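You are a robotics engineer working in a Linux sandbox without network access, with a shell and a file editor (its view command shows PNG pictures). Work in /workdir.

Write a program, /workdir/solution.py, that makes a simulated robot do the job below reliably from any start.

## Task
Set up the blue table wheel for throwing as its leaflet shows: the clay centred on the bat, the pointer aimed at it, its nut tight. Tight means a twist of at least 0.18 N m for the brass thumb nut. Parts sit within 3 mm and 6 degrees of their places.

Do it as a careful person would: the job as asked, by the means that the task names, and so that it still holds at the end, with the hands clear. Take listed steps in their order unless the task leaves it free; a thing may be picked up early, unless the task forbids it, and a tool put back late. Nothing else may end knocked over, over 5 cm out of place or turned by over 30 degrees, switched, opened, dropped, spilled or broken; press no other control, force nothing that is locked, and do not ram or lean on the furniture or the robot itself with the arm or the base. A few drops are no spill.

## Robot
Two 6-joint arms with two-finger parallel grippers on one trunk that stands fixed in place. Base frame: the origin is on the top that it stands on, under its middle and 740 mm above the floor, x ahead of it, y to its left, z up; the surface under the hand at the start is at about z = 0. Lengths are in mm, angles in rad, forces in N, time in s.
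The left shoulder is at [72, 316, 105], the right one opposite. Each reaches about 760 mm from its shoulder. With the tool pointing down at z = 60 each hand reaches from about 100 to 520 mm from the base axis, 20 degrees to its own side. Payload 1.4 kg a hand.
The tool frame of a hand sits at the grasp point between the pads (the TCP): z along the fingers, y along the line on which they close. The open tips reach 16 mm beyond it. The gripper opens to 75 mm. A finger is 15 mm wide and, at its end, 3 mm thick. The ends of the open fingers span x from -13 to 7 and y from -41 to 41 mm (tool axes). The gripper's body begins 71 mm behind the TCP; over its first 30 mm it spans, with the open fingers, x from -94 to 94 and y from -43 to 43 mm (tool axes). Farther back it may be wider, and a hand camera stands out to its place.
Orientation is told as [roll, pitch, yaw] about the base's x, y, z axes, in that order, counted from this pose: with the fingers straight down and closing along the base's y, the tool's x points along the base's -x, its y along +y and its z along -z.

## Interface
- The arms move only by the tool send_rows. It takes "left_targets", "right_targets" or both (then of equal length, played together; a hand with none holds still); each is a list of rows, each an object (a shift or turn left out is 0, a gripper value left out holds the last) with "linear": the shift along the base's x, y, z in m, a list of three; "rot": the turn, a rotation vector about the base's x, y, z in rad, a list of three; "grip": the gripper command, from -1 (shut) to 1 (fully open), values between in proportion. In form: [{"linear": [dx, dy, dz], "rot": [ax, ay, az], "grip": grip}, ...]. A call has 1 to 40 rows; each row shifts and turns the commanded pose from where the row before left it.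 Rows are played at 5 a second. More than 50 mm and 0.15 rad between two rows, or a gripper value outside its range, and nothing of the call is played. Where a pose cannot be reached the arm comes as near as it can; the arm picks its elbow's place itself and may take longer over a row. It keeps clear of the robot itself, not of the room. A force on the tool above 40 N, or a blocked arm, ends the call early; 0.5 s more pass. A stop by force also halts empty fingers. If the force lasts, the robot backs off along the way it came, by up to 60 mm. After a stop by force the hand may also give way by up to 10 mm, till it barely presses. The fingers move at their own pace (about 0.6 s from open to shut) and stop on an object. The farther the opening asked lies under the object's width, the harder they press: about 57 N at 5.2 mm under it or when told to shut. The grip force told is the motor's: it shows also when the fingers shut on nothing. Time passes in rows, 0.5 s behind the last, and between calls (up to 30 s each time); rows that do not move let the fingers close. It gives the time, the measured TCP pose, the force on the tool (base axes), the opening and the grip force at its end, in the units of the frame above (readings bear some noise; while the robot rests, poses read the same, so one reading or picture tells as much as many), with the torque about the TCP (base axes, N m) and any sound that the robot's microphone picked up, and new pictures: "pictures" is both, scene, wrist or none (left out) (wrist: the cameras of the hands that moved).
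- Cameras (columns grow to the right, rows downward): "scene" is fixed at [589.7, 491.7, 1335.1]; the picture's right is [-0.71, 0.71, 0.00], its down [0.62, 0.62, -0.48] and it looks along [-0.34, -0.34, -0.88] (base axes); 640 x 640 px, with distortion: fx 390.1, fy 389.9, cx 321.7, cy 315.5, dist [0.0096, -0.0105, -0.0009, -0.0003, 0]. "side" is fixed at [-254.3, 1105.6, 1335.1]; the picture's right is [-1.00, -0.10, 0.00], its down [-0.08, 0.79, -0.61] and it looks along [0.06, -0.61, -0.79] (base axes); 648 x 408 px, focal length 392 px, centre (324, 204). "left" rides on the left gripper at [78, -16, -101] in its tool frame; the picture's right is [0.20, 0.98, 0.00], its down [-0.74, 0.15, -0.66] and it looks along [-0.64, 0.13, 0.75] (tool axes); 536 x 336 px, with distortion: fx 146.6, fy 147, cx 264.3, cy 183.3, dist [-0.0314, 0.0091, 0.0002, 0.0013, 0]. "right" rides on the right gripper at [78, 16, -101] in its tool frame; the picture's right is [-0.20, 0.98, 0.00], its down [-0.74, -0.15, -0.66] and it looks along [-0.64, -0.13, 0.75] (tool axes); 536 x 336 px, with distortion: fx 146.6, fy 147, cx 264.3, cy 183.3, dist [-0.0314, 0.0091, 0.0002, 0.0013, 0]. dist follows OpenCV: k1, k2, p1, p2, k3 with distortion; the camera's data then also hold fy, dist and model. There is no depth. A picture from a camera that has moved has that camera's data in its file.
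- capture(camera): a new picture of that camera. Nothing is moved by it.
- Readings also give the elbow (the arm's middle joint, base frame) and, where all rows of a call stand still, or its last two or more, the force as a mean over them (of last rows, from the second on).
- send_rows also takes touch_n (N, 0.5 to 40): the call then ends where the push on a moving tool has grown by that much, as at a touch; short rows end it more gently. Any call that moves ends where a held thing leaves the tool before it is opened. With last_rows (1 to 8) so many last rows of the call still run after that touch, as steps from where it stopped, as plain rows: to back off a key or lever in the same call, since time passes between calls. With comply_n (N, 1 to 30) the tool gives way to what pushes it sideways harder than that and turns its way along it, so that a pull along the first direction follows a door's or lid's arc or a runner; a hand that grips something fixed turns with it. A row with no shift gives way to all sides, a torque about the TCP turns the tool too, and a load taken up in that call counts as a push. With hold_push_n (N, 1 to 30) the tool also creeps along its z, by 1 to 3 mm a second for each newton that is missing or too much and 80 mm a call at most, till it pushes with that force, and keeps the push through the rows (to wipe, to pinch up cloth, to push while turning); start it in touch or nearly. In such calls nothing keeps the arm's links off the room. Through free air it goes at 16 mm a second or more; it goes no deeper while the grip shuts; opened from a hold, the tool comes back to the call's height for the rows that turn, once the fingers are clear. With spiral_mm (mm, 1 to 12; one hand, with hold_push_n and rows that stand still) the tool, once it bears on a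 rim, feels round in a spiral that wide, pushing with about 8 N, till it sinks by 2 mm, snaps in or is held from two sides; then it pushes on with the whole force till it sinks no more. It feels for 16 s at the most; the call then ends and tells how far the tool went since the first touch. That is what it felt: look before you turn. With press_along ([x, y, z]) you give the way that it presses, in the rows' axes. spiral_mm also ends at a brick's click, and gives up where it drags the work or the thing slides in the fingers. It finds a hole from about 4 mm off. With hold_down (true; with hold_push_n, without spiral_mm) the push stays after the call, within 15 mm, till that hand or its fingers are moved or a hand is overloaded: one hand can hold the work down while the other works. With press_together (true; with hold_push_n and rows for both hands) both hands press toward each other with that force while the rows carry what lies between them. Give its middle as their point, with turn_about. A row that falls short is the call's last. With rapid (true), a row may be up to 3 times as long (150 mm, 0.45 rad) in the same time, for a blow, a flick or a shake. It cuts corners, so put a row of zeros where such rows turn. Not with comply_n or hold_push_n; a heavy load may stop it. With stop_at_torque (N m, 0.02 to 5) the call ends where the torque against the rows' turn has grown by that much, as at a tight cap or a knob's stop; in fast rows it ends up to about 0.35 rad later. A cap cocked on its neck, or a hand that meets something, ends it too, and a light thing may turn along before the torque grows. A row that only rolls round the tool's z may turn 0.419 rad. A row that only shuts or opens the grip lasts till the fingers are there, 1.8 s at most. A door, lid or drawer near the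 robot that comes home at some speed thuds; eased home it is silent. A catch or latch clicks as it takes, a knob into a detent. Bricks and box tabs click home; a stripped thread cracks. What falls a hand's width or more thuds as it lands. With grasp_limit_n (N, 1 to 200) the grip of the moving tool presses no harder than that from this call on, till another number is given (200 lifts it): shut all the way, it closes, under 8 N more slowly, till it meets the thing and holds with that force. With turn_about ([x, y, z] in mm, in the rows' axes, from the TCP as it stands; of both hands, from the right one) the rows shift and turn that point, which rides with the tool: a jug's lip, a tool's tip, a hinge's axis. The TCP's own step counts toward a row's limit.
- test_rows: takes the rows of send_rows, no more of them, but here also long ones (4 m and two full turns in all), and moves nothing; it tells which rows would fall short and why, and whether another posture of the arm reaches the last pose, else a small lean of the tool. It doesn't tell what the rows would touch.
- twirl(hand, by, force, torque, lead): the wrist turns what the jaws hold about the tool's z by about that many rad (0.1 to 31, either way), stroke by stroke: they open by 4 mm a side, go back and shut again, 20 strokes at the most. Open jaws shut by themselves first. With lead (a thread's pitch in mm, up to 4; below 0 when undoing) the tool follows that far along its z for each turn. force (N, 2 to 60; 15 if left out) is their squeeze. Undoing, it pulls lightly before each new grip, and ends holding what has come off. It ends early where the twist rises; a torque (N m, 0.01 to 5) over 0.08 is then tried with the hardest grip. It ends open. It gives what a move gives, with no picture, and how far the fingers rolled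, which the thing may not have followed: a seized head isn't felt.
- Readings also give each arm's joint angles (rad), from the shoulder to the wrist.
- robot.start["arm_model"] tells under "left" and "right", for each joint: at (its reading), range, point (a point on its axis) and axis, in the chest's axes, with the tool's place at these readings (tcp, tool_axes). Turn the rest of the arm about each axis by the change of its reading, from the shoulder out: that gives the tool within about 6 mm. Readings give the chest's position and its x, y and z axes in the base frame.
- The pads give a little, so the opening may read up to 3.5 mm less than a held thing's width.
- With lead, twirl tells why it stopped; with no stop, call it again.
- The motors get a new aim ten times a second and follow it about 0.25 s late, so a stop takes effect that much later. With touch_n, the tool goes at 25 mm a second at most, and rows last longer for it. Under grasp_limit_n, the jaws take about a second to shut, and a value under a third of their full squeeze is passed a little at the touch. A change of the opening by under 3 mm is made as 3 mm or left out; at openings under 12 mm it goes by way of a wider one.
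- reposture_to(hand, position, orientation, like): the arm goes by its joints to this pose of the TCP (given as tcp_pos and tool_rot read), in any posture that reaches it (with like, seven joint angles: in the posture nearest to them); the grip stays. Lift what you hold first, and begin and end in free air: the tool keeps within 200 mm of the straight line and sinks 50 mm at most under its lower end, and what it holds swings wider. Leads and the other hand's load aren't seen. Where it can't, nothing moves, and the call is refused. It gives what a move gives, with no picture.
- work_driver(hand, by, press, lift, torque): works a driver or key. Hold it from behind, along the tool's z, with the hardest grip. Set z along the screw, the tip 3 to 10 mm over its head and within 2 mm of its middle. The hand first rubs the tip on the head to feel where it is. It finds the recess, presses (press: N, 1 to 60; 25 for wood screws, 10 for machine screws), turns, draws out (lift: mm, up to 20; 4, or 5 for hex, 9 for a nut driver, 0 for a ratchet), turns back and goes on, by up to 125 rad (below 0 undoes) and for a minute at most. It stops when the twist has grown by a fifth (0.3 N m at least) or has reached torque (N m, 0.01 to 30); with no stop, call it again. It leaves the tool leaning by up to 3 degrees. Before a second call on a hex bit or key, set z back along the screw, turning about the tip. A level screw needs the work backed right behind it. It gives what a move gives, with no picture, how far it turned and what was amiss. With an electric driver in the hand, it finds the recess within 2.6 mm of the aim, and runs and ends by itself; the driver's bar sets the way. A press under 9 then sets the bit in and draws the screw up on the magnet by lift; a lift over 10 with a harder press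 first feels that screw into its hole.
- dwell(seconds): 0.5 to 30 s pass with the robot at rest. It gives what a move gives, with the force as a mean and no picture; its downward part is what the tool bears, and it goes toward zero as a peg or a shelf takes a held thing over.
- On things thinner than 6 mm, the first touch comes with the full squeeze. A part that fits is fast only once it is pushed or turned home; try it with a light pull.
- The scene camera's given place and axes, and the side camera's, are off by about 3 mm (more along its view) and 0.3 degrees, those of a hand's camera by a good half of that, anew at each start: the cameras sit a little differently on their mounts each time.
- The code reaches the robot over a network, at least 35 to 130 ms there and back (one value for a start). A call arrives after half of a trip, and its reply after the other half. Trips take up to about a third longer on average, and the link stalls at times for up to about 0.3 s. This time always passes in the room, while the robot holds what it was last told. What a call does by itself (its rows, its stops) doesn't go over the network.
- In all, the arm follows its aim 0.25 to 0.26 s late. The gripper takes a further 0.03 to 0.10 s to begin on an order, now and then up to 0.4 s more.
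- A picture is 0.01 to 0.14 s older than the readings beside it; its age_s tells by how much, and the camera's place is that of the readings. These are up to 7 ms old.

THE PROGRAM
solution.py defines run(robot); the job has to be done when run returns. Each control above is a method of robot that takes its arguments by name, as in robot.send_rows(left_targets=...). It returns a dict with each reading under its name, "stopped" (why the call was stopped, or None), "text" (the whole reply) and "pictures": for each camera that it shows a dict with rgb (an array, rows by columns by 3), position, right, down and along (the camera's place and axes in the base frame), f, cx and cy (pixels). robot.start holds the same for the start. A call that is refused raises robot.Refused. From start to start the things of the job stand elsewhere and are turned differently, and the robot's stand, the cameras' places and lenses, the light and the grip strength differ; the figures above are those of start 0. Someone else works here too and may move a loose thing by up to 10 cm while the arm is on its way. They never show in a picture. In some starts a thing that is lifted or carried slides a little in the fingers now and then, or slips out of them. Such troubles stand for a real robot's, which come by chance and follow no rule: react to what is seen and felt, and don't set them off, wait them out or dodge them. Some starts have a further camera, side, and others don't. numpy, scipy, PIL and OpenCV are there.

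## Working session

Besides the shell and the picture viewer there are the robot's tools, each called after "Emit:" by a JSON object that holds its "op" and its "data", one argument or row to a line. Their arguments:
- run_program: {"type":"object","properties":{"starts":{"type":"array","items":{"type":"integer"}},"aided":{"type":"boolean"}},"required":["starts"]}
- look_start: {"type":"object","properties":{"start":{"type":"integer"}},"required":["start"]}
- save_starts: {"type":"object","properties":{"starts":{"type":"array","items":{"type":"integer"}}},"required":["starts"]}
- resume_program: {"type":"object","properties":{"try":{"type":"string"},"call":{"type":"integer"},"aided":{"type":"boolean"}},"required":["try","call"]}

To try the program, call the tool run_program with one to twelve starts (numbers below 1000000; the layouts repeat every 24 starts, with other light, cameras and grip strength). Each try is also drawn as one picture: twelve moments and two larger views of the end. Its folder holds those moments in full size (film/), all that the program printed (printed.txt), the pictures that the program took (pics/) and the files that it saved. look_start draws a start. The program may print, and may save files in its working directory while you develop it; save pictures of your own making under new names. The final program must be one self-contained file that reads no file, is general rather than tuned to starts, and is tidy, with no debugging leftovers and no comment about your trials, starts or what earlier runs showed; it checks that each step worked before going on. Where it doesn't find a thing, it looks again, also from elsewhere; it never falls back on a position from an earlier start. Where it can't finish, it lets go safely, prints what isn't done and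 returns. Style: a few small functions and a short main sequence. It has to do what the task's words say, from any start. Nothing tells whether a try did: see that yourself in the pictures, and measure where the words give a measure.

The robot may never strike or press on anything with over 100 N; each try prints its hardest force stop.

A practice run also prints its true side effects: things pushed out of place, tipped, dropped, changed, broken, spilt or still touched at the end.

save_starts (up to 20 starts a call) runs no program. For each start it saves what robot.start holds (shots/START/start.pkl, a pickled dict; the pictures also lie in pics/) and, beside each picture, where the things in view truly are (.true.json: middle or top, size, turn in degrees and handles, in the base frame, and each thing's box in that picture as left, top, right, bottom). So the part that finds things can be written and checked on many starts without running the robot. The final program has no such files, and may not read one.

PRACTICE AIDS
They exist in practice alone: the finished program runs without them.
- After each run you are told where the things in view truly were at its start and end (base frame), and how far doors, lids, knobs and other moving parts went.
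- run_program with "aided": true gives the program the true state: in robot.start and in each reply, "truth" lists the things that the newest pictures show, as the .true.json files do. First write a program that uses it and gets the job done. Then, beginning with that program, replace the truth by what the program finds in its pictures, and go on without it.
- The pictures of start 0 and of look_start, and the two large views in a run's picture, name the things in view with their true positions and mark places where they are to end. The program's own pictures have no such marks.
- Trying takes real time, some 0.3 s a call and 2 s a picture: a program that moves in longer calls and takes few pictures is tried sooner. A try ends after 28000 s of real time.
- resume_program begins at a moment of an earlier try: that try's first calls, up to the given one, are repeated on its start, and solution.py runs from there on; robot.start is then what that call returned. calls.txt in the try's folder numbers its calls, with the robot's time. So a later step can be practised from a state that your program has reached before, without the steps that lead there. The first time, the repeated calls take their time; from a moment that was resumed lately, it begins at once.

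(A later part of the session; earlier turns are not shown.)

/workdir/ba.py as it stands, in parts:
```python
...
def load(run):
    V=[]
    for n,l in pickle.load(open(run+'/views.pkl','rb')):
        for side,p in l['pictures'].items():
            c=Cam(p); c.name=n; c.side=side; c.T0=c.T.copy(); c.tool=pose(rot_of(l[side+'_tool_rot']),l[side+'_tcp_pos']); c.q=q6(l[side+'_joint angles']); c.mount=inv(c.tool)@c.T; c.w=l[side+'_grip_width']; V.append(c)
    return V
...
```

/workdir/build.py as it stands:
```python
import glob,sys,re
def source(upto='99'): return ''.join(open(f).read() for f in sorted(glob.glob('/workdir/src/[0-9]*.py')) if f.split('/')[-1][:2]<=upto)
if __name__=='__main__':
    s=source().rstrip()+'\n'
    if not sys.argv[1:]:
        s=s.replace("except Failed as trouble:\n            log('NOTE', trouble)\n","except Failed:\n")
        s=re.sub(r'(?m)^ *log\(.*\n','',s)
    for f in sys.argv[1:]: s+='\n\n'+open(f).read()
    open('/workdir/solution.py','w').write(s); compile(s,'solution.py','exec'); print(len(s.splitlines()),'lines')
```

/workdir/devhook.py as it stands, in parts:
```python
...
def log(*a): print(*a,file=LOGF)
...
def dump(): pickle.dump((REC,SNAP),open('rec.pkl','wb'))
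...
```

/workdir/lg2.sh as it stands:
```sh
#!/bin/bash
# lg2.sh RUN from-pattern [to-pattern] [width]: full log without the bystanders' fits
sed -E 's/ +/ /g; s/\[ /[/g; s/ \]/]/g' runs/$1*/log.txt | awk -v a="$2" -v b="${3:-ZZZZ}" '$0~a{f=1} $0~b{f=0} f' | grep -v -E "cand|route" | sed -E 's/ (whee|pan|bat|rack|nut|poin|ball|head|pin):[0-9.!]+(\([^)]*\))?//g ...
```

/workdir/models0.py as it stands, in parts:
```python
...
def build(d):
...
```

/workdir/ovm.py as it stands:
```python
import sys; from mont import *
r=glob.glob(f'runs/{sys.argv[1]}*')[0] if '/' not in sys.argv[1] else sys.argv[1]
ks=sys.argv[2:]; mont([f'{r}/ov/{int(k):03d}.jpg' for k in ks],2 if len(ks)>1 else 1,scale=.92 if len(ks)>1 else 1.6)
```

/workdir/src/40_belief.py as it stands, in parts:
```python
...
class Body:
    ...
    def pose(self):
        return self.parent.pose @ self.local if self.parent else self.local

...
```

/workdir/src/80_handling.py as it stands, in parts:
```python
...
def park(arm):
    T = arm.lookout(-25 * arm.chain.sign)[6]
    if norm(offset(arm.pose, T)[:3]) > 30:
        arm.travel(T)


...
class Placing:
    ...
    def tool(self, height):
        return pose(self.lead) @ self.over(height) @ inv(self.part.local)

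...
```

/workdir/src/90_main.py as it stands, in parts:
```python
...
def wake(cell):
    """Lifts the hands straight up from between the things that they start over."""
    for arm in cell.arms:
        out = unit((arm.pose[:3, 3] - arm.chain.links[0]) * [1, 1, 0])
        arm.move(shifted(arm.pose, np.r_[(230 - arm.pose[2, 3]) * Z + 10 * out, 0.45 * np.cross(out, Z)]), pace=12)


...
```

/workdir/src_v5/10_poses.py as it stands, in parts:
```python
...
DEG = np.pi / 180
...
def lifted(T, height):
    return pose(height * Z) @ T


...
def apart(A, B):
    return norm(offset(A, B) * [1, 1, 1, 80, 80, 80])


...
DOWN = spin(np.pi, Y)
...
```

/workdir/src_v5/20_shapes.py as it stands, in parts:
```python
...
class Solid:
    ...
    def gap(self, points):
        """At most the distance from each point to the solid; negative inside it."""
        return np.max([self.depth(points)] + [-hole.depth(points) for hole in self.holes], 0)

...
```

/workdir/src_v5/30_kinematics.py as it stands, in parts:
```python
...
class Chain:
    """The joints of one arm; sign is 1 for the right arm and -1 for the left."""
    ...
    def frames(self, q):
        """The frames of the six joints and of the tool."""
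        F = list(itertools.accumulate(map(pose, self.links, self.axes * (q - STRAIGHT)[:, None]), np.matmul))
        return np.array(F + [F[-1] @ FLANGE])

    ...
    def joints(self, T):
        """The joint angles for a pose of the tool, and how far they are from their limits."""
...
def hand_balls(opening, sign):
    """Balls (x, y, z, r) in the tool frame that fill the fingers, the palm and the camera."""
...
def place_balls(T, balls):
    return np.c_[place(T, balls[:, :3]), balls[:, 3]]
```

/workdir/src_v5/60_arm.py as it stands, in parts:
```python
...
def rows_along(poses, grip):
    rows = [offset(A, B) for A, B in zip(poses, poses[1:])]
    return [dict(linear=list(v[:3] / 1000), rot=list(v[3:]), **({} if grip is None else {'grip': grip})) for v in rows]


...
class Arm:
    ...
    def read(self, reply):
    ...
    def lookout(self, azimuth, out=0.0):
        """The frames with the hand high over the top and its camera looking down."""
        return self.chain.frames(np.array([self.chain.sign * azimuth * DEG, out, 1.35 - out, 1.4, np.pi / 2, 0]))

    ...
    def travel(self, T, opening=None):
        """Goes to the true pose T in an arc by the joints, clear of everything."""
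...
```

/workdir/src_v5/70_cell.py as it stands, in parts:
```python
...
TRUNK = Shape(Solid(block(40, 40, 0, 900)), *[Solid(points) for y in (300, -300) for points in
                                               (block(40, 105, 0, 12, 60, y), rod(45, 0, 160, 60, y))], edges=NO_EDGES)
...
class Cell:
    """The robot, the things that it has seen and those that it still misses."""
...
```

```bash
cd /workdir; ./lg2.sh 037_start90 "STEP clay" "STEP post" 200 | grep -v "try" | sed -n 1,32p
```

```text
STEP clay
PLAN ball left 0.71 False [4.4 4.4 26.7 136.9 56.7 -63.9]
297 t625.4 r n40 at [330.1 -425.6 241.2] want [16.9 -533.9 75.] lag [1.2 0.6 -1.] F [1.4 -0.6 1.4] M [0.0, 0.0, 0.02] w 31.9 0.1 
298 t626.2 r n1 at [329.1 -427.4 241.1] want [-0.1 -0.1 0.] lag [-0.8 -1.6 -0.1] F [-0.1 0. -0.9] M [0.0, -0.02, 0.04] w 31.9 0.1 
299 t635.3 l n40 at [241. -168.2 118.7] want [-107.7 -622.7 -106.6] lag [0.6 0.7 1.] F [-0.9 2.4 -0.4] M [0.01, 0.0, 0.06] w 74.7 0.1 
300 t639.3 l n17 at [157.1 -200.8 77.8] want [-87.6 -33.3 -38.9] lag [-0.3 -0.1 0.3] F [-0.6 0.1 0.2] M [0.07, 0.02, 0.02] w 74.7 0.0 
 look301 l [0.1 0.3 -0.7 0.1 0. 0.] BALL:0.78([0. 0. 0.]1.7)
 ERR ball [-0.6 -2.5 0.1 0.1 0.]
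302 t641.1 l n1 {'touch_n': 10} at [156.9 -200.3 73.3] want [-0.8 -0.4 -0.] lag [0.4 1. -3.4] F [1.8 -2.7 1.2] M [0.03, 0.0, -0.03] w 74.7 0.0 
303 t641.9 l n1 {'touch_n': 10} at [155.5 -201.7 75.] want [-0.3 -0.7 2.3] lag [-1.2 -0.7 -0.5] F [-0.4 0.2 0.] M [-0.02, -0.01, 0.03] w 74.7 0.1 
 look304 l [0. 0.1 -0.4 0.1 0. -0.] BALL:0.85
 ERR ball [-0.6 -2.5 0.1 0.1 0.]
305 t644.3 l n4 {'touch_n': 10} at [157.2 -201.7 57.4] want [0.6 0.1 -20.4] lag [0.8 -0.4 3.2] F [0.3 -1.4 1.3] M [0.0, 0.01, -0.02] w 74.7 0.1 
306 t645.1 l n1 {'touch_n': 10} at [156.1 -201. 54.3] want [-0.5 0.3 -2.3] lag [-0.6 0.4 -0.8] F [0.6 -1.3 0.1] M [-0.02, -0.01, 0.02] w 74.7 0.1 
 look307 l [-0.3 -0.2 0.5 -0.1 0. -0.] BALL:0.76
 ERR ball [-0.6 -2.5 0.1 0.1 0.]
308 t647.5 l n5 {'touch_n': 10} at [156.3 -201. 37.1] want [0.3 -0.4 -28.1] lag [0. 0.2 10.4] F [0.8 -0.7 0.4] M [0.03, -0.01, 0.01] w 74.7 0.2 ["left hand out of reach, approached as far as the arm c
309 t648.3 l n2 {'touch_n': 10} at [155.9 -201.2 37.2] want [-0. -0.2 -7.3] lag [-0.5 -0. 7.5] F [0.8 -1. 0.1] M [0.0, 0.01, 0.0] w 74.7 0.1 ["left hand out of reach, approached as far as the arm can:
310 t649.1 l n2 {'touch_n': 10} at [155.9 -201.2 37.2] want [0.3 -0. -6.4] lag [-0.3 0. 6.4] F [0. -0.6 -1.2] M [0.02, 0.01, -0.03] w 74.7 0.0 ["left hand out of reach, approached as far as the arm ca
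311 t649.9 l n2 {'touch_n': 10} at [155.9 -201.2 37.2] want [0.3 -0. -6.4] lag [-0.3 0. 6.4] F [-0.4 -1.4 1.] M [-0.02, 0.04, -0.02] w 74.7 0.1 ["left hand out of reach, approached as far as the arm c
312 t650.7 l n1 {'touch_n': 10} at [155.9 -201.2 37.2] want [0.2 -0. -5.3] lag [-0.2 0. 5.3] F [0. -1.1 -0.2] M [0.01, -0.01, -0.02] w 74.7 0.0 ["left hand out of reach, approached as far as the arm c
313 t651.5 l n2 {'touch_n': 10} at [155.9 -201.2 37.2] want [0.5 -0. -10.6] lag [-0.5 0. 10.6] F [0.4 -0.6 -0.4] M [0.02, 0.04, -0.01] w 74.7 0.0 ["left hand out of reach, approached as far as the arm
314 t652.3 l n2 {'touch_n': 10} at [155.9 -201.2 37.2] want [0.3 -0. -7.4] lag [-0.3 0. 7.4] F [0.5 0.1 -0.7] M [0.05, 0.02, -0.02] w 74.7 0.1 ["left hand out of reach, approached as far as the arm ca
315 t653.1 l n2 {'touch_n': 10} at [155.9 -201.2 37.2] want [0.3 -0. -6.4] lag [-0.3 0. 6.4] F [0.5 -0.5 0.2] M [0.08, -0.01, -0.03] w 74.7 0.1 ["left hand out of reach, approached as far as the arm c
316 t653.9 l n2 {'touch_n': 10} at [155.9 -201.2 37.2] want [0.3 -0. -6.4] lag [-0.3 0. 6.4] F [0.6 -0.4 -0.3] M [-0.02, 0.0, -0.01] w 74.7 0.2 ["left hand out of reach, approached as far as the arm c
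317 t654.7 l n1 {'touch_n': 10} at [155.9 -201.2 37.2] want [0.2 -0. -5.3] lag [-0.2 0. 5.3] F [0.9 -0.9 0.9] M [0.04, 0.0, -0.05] w 74.7 0.0 ["left hand out of reach, approached as far as the arm can
318 t655.5 l n1 at [155.9 -201.2 37.2] want [0. 0. 0.] lag [0. 0. 0.] F [0.5 0.2 1.1] M [0.02, 0.0, 0.0] w 74.7 0.0 
319 t657.1 l n5 at [156.8 -202. 85.2] want [0.6 0.8 49.9] lag [0.9 -0.7 -2.] F [-0.5 -1.1 -0.4] M [-0.06, -0.03, 0.01] w 74.7 0.2 
NOTE the ball cannot be reached so
320 t659.4 l n8 at [193.3 -134.8 168.2] want [39.1 65.8 77.8] lag [0. 0.3 0.4] F [0.6 -1.5 0.4] M [-0.04, -0.01, 0.0] w 74.7 0.1 
 watch left 4.78 [193.2 -135. 167.8 132.4 76.4 -48.2]
 look321 l [-2.2 -0.4 -0.8 0.1 0.1 -0.4] post:0.83
```

```bash
cd /workdir; grep -h "out of reach" runs/037_*/log.txt runs/035_*/log.txt | sed -E 's/.*(out of reach.*)/\1/' | sed -E 's/[0-9.]+/N/g' | cut -c1-330 | sort | uniq -c | sort -rn | head -20; grep -E "^(133|140|308) " runs/037_start90/log.txt
```

```text
     31 out of reach, approached as far as the arm can: row N (row N: the arm would meet the robot's body; short by N mm and N rad)"]
      1 out of reach, approached as far as the arm can: row N (row N: the arm can't take that pose from this posture; short by N mm and N rad)"]
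      1 out of reach, approached as far as the arm can: row N (row N: joint N at its end (N is at the shoulder); short by N mm and N rad)']
      1 out of reach)
133 t316.9 r n1 {'touch_n': 15} at [381.5 117.8 137.5] want [-0.4  0.9  1.4] lag [-0.8 -6.5 -3.8] F [-2.7 -4.2 -1.9] M [-0.05, -0.02, 0.04] w 45.3 56.8 stopped in row 1 (right hand): the force on the tool passed its limit at 40 N (the readings are from after the stop); the commanded pose is now the measured one ['stopped in row 1 (right hand): the force on the tool passed its limit at 40 N (the readings are from after the stop); the commanded pose is now the measured one']
140 t325.3 r n3  at [384.4 120.5 144.5] want [ 0.1 -0.2 10.5] lag [  0.4  -0.4 -11.2] F [-1.1 -1.3  0.8] M [0.01, 0.04, 0.02] w 45.0 57.4  ["right hand out of reach, approached as far as the arm can: row 2 (row 2: the arm can't take that pose from this posture; short by 4.0 mm and 0.0 rad)"]
308 t647.5 l n5 {'touch_n': 10} at [ 156.3 -201.    37.1] want [  0.3  -0.4 -28.1] lag [ 0.   0.2 10.4] F [ 0.8 -0.7  0.4] M [0.03, -0.01, 0.01] w 74.7 0.2  ["left hand out of reach, approached as far as the arm can: row 4 (row 4: the arm would meet the robot's body; short by 5.0 mm and 0.0 rad)"]
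```

```bash
cd /workdir; python ovm.py 037_start90 131 134 139 145
```

```text
(no output)
```

View /workdir/v/l.png

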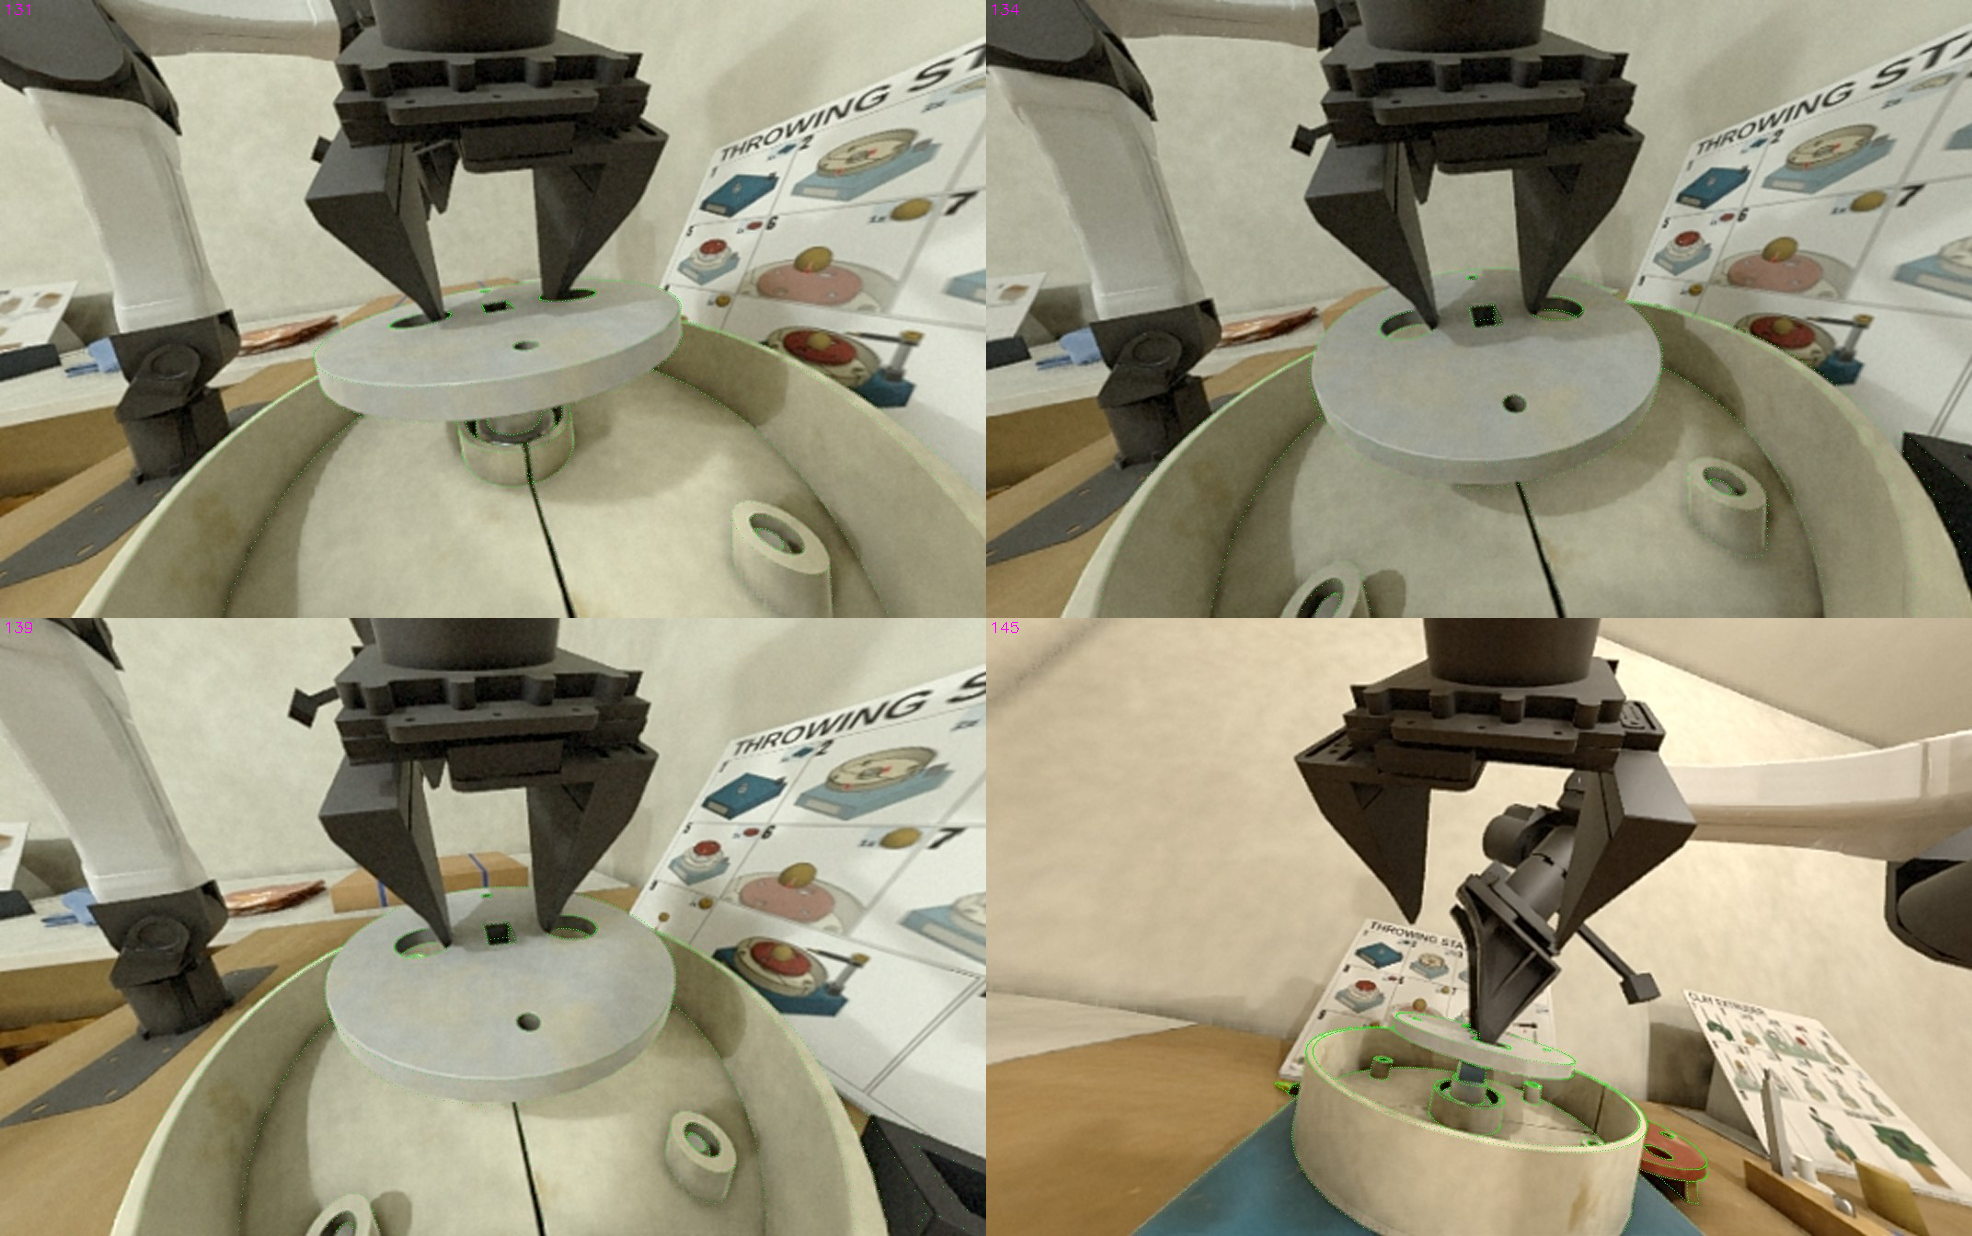

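```bash
cd /workdir; grep -H "would meet the robot" runs/*/log.txt | sed -E 's/ +/ /g' | awk '{print $1,$3,$4,$7,$8,$9,$10,$11}' | cut -c1-100 | awk -F: '{c[$1]++; if(c[$1]%8==1)print}' | head -30; grep -H "out of reach)" runs/037*/log.txt; ./lg2.sh 037_start104 "STEP pointer" "STEP nut" 250 | grep -v "try" | grep -B8 "held up"
```

```text
runs/027_start50/log.txt:177 r n1 259.2 -282.8 77.2] want [
runs/027_start50/log.txt:186 r n5 at [ 258.9 -282.6 77.3]
runs/027_start51/log.txt:177 r n1 189.7 -251.1 73.3] want [
runs/027_start51/log.txt:186 r n5 at [ 189.9 -251.1 72.5]
runs/029_start50/log.txt:193 r n1 256. -281.9 77.1] want [
runs/029_start50/log.txt:202 r n5 at [ 256.1 -281.9 77.
runs/030_start50/log.txt:dict_keys(['stopped', 'right hand short', 'truth', 'pictures']) right hand
runs/031_start61/log.txt:320 r n23 255.6 -244.8 100.7] want [-207.6
runs/037_start90/log.txt:308 l n5 at [ 156.3 -201. 37.1]
runs/037_start90/log.txt:316 l n2 at [ 155.9 -201.2 37.2]
runs/037_start90/log.txt:348 l n2 at [ 154.7 -197.9 41.7]
runs/037_start90/log.txt:374 r n1 at [ 149.4 -200.1 80.5]
runs/037_start104/log.txt:NOTE the left arm was held up on its way (out of reach)
389 t688.8 l n6 at [340.6 458.2 48.8] want [0.2 -0. 32.1] lag [0.6 1.2 -2.1] F [0.6 -0.7 -1.1] M [-0.01, -0.03, 0.01] w 21.3 59.2 
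390 t689.5 l n1 at [339.7 457.7 63.7] want [0.1 -0. 15.] lag [-0.9 -0.5 -0.1] F [0.3 0. -1.9] M [0.01, -0.03, 0.02] w 21.3 59.5 
 look391 l [0. -0. 0. 0. -0. 0.] POIN*:0.69([1.7 0.2 6.5]11.7)
 ERR pointer [-0. 0.4 2. 12. 13.]
392 t699.8 l n40 at [475.3 70.1 237.4] want [134.4 -386.2 170.4] lag [-0.8 0.9 1.8] F [0.2 -1.2 0.5] M [-0.01, 0.0, 0.01] w 21.3 58.6 
393 t703.3 l n15 at [474.2 33.9 226.7] want [-2.1 -35.6 -9.2] lag [0.9 -0.1 -1.1] F [1.6 -1.2 1.4] M [0.01, 0.03, -0.02] w 21.1 59.4 
394 t704.4 l n2 at [475. 33. 226.7] want [0.3 -0.5 -1.3] lag [0.6 -0.4 1.2] F [0.3 0.4 2.8] M [0.02, 0.0, 0.02] w 21.1 59.0 
395 t705.5 l n3 at [474.5 33.7 225.9] want [-0.6 0.4 -1.2] lag [0. 0.3 0.5] F [-0.8 0.8 0.7] M [0.02, -0.02, -0.01] w 21.1 59.1 
NOTE the left arm was held up on its way (out of reach)
```

```bash
cd /workdir; cat devlib.py | head -70; cat > b1.py <<'E'
import build,pickle,glob,sys
exec(build.source('90')); exec(open('devlib.py').read())
for run in ['027_start50','027_start51','031_start61','037_start90']:
    REC,SNAP=pickle.load(open(f'runs/{run}/rec.pkl','rb'))
    last=None
    for k,(c,o,r) in enumerate(REC):
        if 'would meet' in r.get('text',''):
            side='left' if 'left_targets' in o else 'right'; ch=Chain(1 if side=='right' else -1)
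            T=pose(r[side+'_tcp_pos'],Rotation.from_euler('xyz',r[side+'_tool_rot']).as_rotvec())@DOWN
            if last is not None and apart(last,T)<5: continue
            last=T
            q,_=ch.joints(T); hb=hand_balls(round(r[side+'_grip_width']),ch.sign); B=place_balls(T,hb)
            print(run,k,side,T[:3,3].round(),'z',T[:3,2].round(2),'x',T[:3,0].round(2),'q',q.round(2),'cam',B[-4].round())
            for i,s in enumerate(TRUNK.solids):
                g=s.gap(B[:,:3])-B[:,3]; j=g.argmin()
                if g[j]<90: print('    solid',i,round(g[j],1),hb[j].round())
E
python b1.py
```

```text
import pickle,json,time,os
np.set_printoptions(precision=2,suppress=True,linewidth=200)
def truth_poses(things):
    out=[]
    for t in things:
        c=np.array(t['centre'],float); y=np.radians(t['yaw']); n=t['name']; z0=t['foot_top_z'][0]
        k={'splash pan half':('pan',0,(0,-61.5),0),'aluminium head':('head',90,(0,0),0),'small red bat':('bat',90,(0,0),0),'stiff clay ball':('ball',0,(0,0),0),'bat pin':('pin',0,(0,0),12),
           'gauge post':('post',0,(0,0),0),'gauge pointer':('pointer',180,(-44.5,0),0),'brass thumb nut':('nut',0,(0,0),0),'table wheel':('wheel',90,(0,0),0),'pin rack':('rack',90,(0,0),0)}.get(n)
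        if k: out.append((k[0],pose((c[0],c[1],z0+k[3]),(y+np.radians(k[1]))*Z)@pose((*k[2],0))))
    return out
def layout_truth(n):
    import glob
    n%=24; seen={}
    for f in sorted(glob.glob(f'/workdir/shots/{n}/pics/*.true.json')):
        for t in json.load(open(f))['things']: seen[t['name'],tuple(t['centre'])]=t
    out=truth_poses(seen.values()); names=[k for k,_ in out]
    if 'wheel' not in names: out.append(('wheel',pose((380,430 if n==15 else 230 if n in(0,1,4,9,10,11,12,14) else 130,0))))
    return sorted(out,key=lambda o:o[0]!='wheel')
def overlay(view,bodies,sc=2,fit=None,colour=(0,255,0)):
    im=cv2.resize((255*(view.image[:,:,::-1]/255)**.7).astype(np.uint8),None,fx=sc,fy=sc,interpolation=cv2.INTER_CUBIC)
    for b in bodies:
        E=view.edges(b,b.pose)
        if len(E):
            for u,v in (view.pixels(place(inv(view.camera.pose)@b.pose,E[:,:3]))+.5)*sc-.5: cv2.circle(im,(int(round(u)),int(round(v))),0 if sc<4 else 1,colour if not fit or fit.get(b,0)>SEEN else (0,0,255),-1)
    return im
def sd(b,other=None):
    A=b.motion_against(other); C=A@b.belief.cov@A.T; return np.sqrt(np.diag(C))*[1,1,1,57.3,57.3,57.3]
def show(T): return np.r_[T[:3,3],np.degrees(Rotation.from_matrix(T[:3,:3]).as_rotvec())].round(1)
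def snapshot(arm,wanted):
    c=arm.cell; nodes=c.arms+c.things
    return dict(mean=c.belief.mean.copy(),cov=c.belief.cov.astype(np.float64),side=arm.side,idx=[(a.index,a.camera.index) for a in c.arms],payload=[a.payload for a in c.arms],wanted=[c.things.index(w) for w in wanted],
        things=[(b.name,[k for k,v in ALLSH().items() if v is b.shape][0],b.T.copy(),b.index,nodes.index(b.parent) if b.parent else None) for b in c.things])
def decode(r): return {**r,'pictures':{s:{**p,'rgb':cv2.imdecode(p['rgb'],1)} for s,p in r['pictures'].items()}}
_RUNS={}
def restore(run,k):
    import glob
    if run not in _RUNS: _RUNS[run]=pickle.load(open(glob.glob(f'/workdir/runs/{run}*')[0]+'/rec.pkl','rb'))
    REC,SNAP=_RUNS[run]; S=SNAP[k]
    class R: start=decode(REC[0][2])
    c=Cell(R); r=decode(REC[k][2])
    for a,p in zip(c.arms,S['payload']): a.payload=p; a.read(r)
    for a,(i,j) in zip(c.arms,S.get('idx') or [(np.arange(o,o+30),np.arange(o+30,o+36)) for o in (0,36)]): a.index,a.camera.index=i,j
    c.things.clear()
    for n,sh,T,i,p in S['things']: b=Body(c.belief,T,(),None,ALLSH()[sh],n); b.index=i; c.things.append(b)
    for b,(n,sh,T,i,p) in zip(c.things,S['things']): b.parent=None if p is None else (c.arms+c.things)[p]
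    c.belief.mean,c.belief.cov=S['mean'].copy(),S['cov'].copy(); arm=[a for a in c.arms if a.side==S['side']][0]
    return c,arm,arm.view(r['pictures'][arm.side]),[c.things[i] for i in S['wanted']]
def ALLSH(): return {**SHAPES,'BENCH':BENCH,'TRUNK':TRUNK,'REST':REST}

CENTRE={'post':('gauge post',(0,0,68)),'pin':('bat pin',(0,0,-1)),'head':('aluminium head',(0,0,10)),'bat':('small red bat',(0,0,4.5)),'ball':('stiff clay ball',(0,0,22.1)),'nut':('brass thumb nut',(0,0,7.1)),'pointer':('gauge pointer',(44.5,0,7.4)),'pan':('splash pan half',(0,61.5,20)),'rack':('pin rack',(0,0,15))}
def truth_error(b,wheel,tr,start):
    n=start%24; Wt=pose((380,430 if n==15 else 230 if n in(0,1,4,9,10,11,12,14) else 130,0)); name,c=CENTRE[b.name]; T=Wt@inv(wheel.pose)@b.pose; p=place(T,np.array(c,float))
    c=[t for t in tr if t['name']==name]
    if not c: return None
    t=min(c,key=lambda t:norm(p-t['centre'])); return np.r_[p-t['centre'],np.degrees(np.arccos(min(1,T[2,2]))),t['tilt']].round(1)Traceback (most recent call last):
  File "/workdir/b1.py", line 4, in <module>
    REC,SNAP=pickle.load(open(f'runs/{run}/rec.pkl','rb'))
                         ~~~~^^^^^^^^^^^^^^^^^^^^^^^^^^^^
FileNotFoundError: [Errno 2] No such file or directory: 'runs/027_start50/rec.pkl'
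```

```bash
cd /workdir; ls runs/*/rec.pkl | tr '\n' ' '; df -h . | tail -1; sed -i "s/\['027_start50','027_start51','031_start61','037_start90'\]/[r for r in ['029_start50','031_start61','037_start90'] if os.path.exists(f'runs\/{r}\/rec.pkl')]/" b1.py; python b1.py
```

```text
runs/009_start1/rec.pkl runs/010_start1/rec.pkl runs/012_start1/rec.pkl runs/013_start1/rec.pkl runs/014_start1/rec.pkl runs/014_start2/rec.pkl runs/015_start1/rec.pkl runs/015_start2/rec.pkl runs/017_start1/rec.pkl runs/018_start1/rec.pkl runs/019_start1/rec.pkl runs/019_start2/rec.pkl runs/020_start2/rec.pkl runs/020_start3/rec.pkl runs/021_start2/rec.pkl runs/022_start2/rec.pkl runs/023_start2/rec.pkl runs/024_start50/rec.pkl runs/024_start51/rec.pkl runs/025_start50/rec.pkl runs/025_start51/rec.pkl runs/026_start52/rec.pkl runs/027_start48/rec.pkl runs/028_start48/rec.pkl runs/028_start50/rec.pkl runs/030_start50/rec.pkl runs/031_start62/rec.pkl runs/031_start63/rec.pkl runs/032_start77/rec.pkl runs/032_start84/rec.pkl runs/032_start85/rec.pkl runs/032_start86/rec.pkl runs/032_start87/rec.pkl runs/032_start90/rec.pkl runs/032_start91/rec.pkl runs/032_start92/rec.pkl runs/033_start92/rec.pkl runs/034_start92/rec.pkl runs/035_start111/rec.pkl runs/035_start77/rec.pkl runs/035_start90/rec.pkl runs/035_start92/rec.pkl runs/035_start96/rec.pkl runs/035_start97/rec.pkl runs/037_start100/rec.pkl runs/037_start102/rec.pkl runs/037_start103/rec.pkl runs/037_start104/rec.pkl runs/037_start105/rec.pkl runs/037_start106/rec.pkl runs/037_start111/rec.pkl runs/037_start90/rec.pkl runs/037_start98/rec.pkl runs/037_start99/rec.pkl /dev/vda        252G  7.1G   75G   9% /
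037_start90 308 left [ 134. -217.   69.] z [-0.52 -0.66 -0.55] x [ 0.44  0.34 -0.83] q [ 1.25  0.55  1.57  0.32  0.8  -0.83] cam [ 216. -105.   55.   16.]
    solid 0 82.4 [-10. -52. -74.  15.]
    solid 3 38.2 [  6. -39.  14.   2.]
    solid 4 58.5 [-2. 39. 14.  2.]
037_start90 342 left [ 129. -212.   77.] z [-0.29 -0.8  -0.53] x [ 0.25  0.47 -0.85] q [ 1.31  0.41  1.81  0.    1.06 -0.43] cam [167. -79.  61.  16.]
    solid 0 76.4 [ -44.    0. -105.   33.]
    solid 3 48.9 [  6. -39.  14.   2.]
    solid 4 48.1 [ -2. -39.  14.   2.]
037_start90 365 right [ 139. -223.   94.] z [-0.04  0.01 -1.  ] x [-0.56 -0.83  0.01] q [ 0.79 -0.45  2.29  1.31  1.53 -0.19] cam [  81. -285.  205.   16.]
    solid 0 84.6 [-68.  52. -52.  14.]
    solid 3 66.4 [  6. -39.  14.   2.]
    solid 4 28.8 [  86.   18. -109.   16.]
037_start90 374 right [ 155. -210.   77.] z [ 0.59 -0.12 -0.8 ] x [-0.79  0.13 -0.6 ] q [ 1.28 -0.69  2.5   1.27  2.21  1.43] cam [  27. -168.  112.   16.]
    solid 3 50.9 [  6. -39.  14.   2.]
    solid 4 8.7 [-10. -52. -74.  15.]
```

```bash
cd /workdir; cat > x11.py <<'E'
def go(robot):
    cell=Cell(robot); wake(cell); rng=np.random.default_rng(0); out=[]
    for arm in cell.arms: park(arm)
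    for arm in cell.arms:
        arm.travel(arm.lookout(50*arm.chain.sign)[6],75); n=0
        while n<220:
            p=np.array([rng.uniform(60,240),rng.uniform(-420,420),15]); T=tool(p,rng.uniform(-np.pi,np.pi),rng.uniform(-40,60)*DEG)
            if min(arm.chain.joints(lifted(T,h))[1] for h in (0,60,130))<0.03: continue
            path=[arm.chain.frames(q)[6] for q in np.linspace(arm.q,arm.chain.joints(lifted(T,130))[0],12)][1:]+[lifted(T,h) for h in range(125,-1,-5)]
            try: r=robot.test_rows(**{arm.side+'_targets':rows_along([arm.reading]+path,None)})
            except robot.Refused as e: log('ref',e); continue
            n+=1; out.append((arm.side,path,r['text']))
            if n<4: log(r['text'])
        park(arm)
    pickle.dump(out,open('probe.pkl','wb'))
E
python build.py devhook.py x11.py
```

```text
1926 lines
```

Emit:
{"op": "run_program", "data": {
  "starts": [90],
  "aided": true
}}

```text
start 90: the program ran to its end; ended at 76 s after 448 calls; force stops 0; side effects: none; picture: runs/038_start90/film.png
truly, at the start (base frame, mm): splash pan half middle [321.0, 343.0, 20.0], turned -2.0 degrees; splash pan half middle [357.0, 495.0, 20.0], turned -3.0 degrees; aluminium head middle [313.0, -101.0, 10.0], turned -98.0 degrees; small red bat middle [498.0, -102.0, 33.0], turned -90.0 degrees; stiff clay ball middle [152.0, -203.0, 22.0], turned -108.0 degrees; bat pin middle [363.0, -268.0, 29.0], turned -96.0 degrees; bat pin middle [407.0, -272.0, 29.0], turned -96.0 degrees; gauge post middle [457.0, -277.0, 72.0], turned -96.0 degrees; gauge pointer middle [552.0, 283.0, 8.0], turned -103.0 degrees; brass thumb nut middle [650.0, -221.0, 7.0], turned -111.0 degrees; pin rack middle [412.0, -273.0, 15.0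], turned -96.0 degrees; blue bar die middle [416.0, -370.0, 5.0], turned -90.0 degrees; red strap die middle [338.0, -370.0, 5.0], turned -90.0 degrees; white piston middle [495.0, -370.0, 19.0], turned -90.0 degrees; table wheel middle [380.0, 130.0, 56.0], turned -90.0 degrees; banded barrel middle [360.0, -460.0, 37.0], turned -90.0 degrees
truly, at the end (base frame, mm): splash pan half middle [321.0, 343.0, 20.0], turned -2.0 degrees; splash pan half middle [357.0, 495.0, 20.0], turned -3.0 degrees; aluminium head middle [313.0, -101.0, 10.0], turned -98.0 degrees; small red bat middle [498.0, -102.0, 33.0], turned -90.0 degrees; stiff clay ball middle [152.0, -203.0, 22.0], turned -108.0 degrees; bat pin middle [363.0, -268.0, 29.0], turned -96.0 degrees; bat pin middle [407.0, -272.0, 29.0], turned -96.0 degrees; gauge post middle [457.0, -277.0, 72.0], turned -96.0 degrees; gauge pointer middle [552.0, 283.0, 8.0], turned -103.0 degrees; brass thumb nut middle [650.0, -221.0, 7.0], turned -111.0 degrees; banded barrel middle [360.0, -460.0, 37.0], turned -90.0 degrees; red strap die middle [338.0, -370.0, 5.0], turned -90.0 degrees; die ring middle [265.0, -460.0, 7.0], turned -90.0 degrees; yellow coil die middle [260.0, -370.0, 5.0], turned -90.0 degrees; blue bar die middle [416.0, -370.0, 5.0], turned -90.0 degrees; clay slug middle [475.0, -455.0, 24.0], turned -90.0 degrees
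```

```bash
cd /workdir; grep -v "^[0-9]* t" runs/038_start90/log.txt | cut -c1-400 | head -12; cat > b2.py <<'E'
import build,pickle,re,collections
exec(build.source('90')); exec(open('devlib.py').read())
out=pickle.load(open('runs/038_start90/probe.pkl','rb'))
print(collections.Counter(re.sub(r'[0-9.]+','N',re.sub(r'rows? [0-9, to]+','R ',t))[:150] for _,_,t in out).most_common(8))
print([t[:600] for _,_,t in out if 'meet' in t][:3])
E
python b2.py
```

```text
   route 1.0 242.0
   route 1.0 242.0
   route 1.0 243.0
left hand would fall short: row 27, 28, 29, 30, 31, 32, 33, 34, 35, 36, 37 (row 27: the arm would meet the robot's body; short by 5.0 mm and 0.0 rad; no clear posture reaches the last pose from here; it does with the tool turned by [-0.157, 0.209, 0.0] rad about the base axes)
every row is in reach
every row is in reach
   route 1.0 243.0
   route 1.0 243.0
every row is in reach
right hand would fall short: row 20, 21, 22, 23, 24, 25, 26, 27, 28, 29, 30, 31, 32, 33, 34, 35, 36, 37 (row 20: the arm would meet the robot's body; short by 6.0 mm and 0.0 rad; no clear posture reaches the last pose from here)
every row is in reach
   route 1.0 245.0
[('every row is in reach', 296), ("right hand would fall short: R (R : the arm would meet the robot's body; short by N mm and N rad; no clear posture reaches the last pose from here; it", 50), ("left hand would fall short: R (R : the arm would meet the robot's body; short by N mm and N rad; no clear posture reaches the last pose from here; it ", 45), ("right hand would fall short: R (R : the arm would meet the robot's body; short by N mm and N rad; no clear posture reaches the last pose from here)", 20), ("left hand would fall short: R (R : the arm would meet the robot's body; short by N mm and N rad; no clear posture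 reaches the last pose from here)", 14), ("left hand would fall short: R (R : the arm would meet the robot's body; short by N mm and N rad; another posture of the arm reaches the last pose)", 6), ("right hand would fall short: R (R : the arm would meet the robot's body; short by N mm and N rad; another posture of the arm reaches the last pose)", 5), ('left hand would fall short: R (R : the arm would meet the other arm; short by N mm and N rad; no clear posture reaches the last pose from here; it doe', 2)]
["left hand would fall short: row 27, 28, 29, 30, 31, 32, 33, 34, 35, 36, 37 (row 27: the arm would meet the robot's body; short by 5.0 mm and 0.0 rad; no clear posture reaches the last pose from here; it does with the tool turned by [-0.157, 0.209, 0.0] rad about the base axes)", "left hand would fall short: row 33, 34, 35, 36, 37 (row 33: the arm would meet the robot's body; short by 6.0 mm and 0.0 rad; no clear posture reaches the last pose from here; it does with the tool turned by [0.105, 0.297, -0.419] rad about the base axes)", "left hand would fall short: row 35, 36, 37 (row 35: the arm would meet the robot's body; short by 5.0 mm and 0.0 rad; no clear posture reaches the last pose from here; it does with the tool turned by [-0.262, 0.0, -0.017] rad about the base axes)"]
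```

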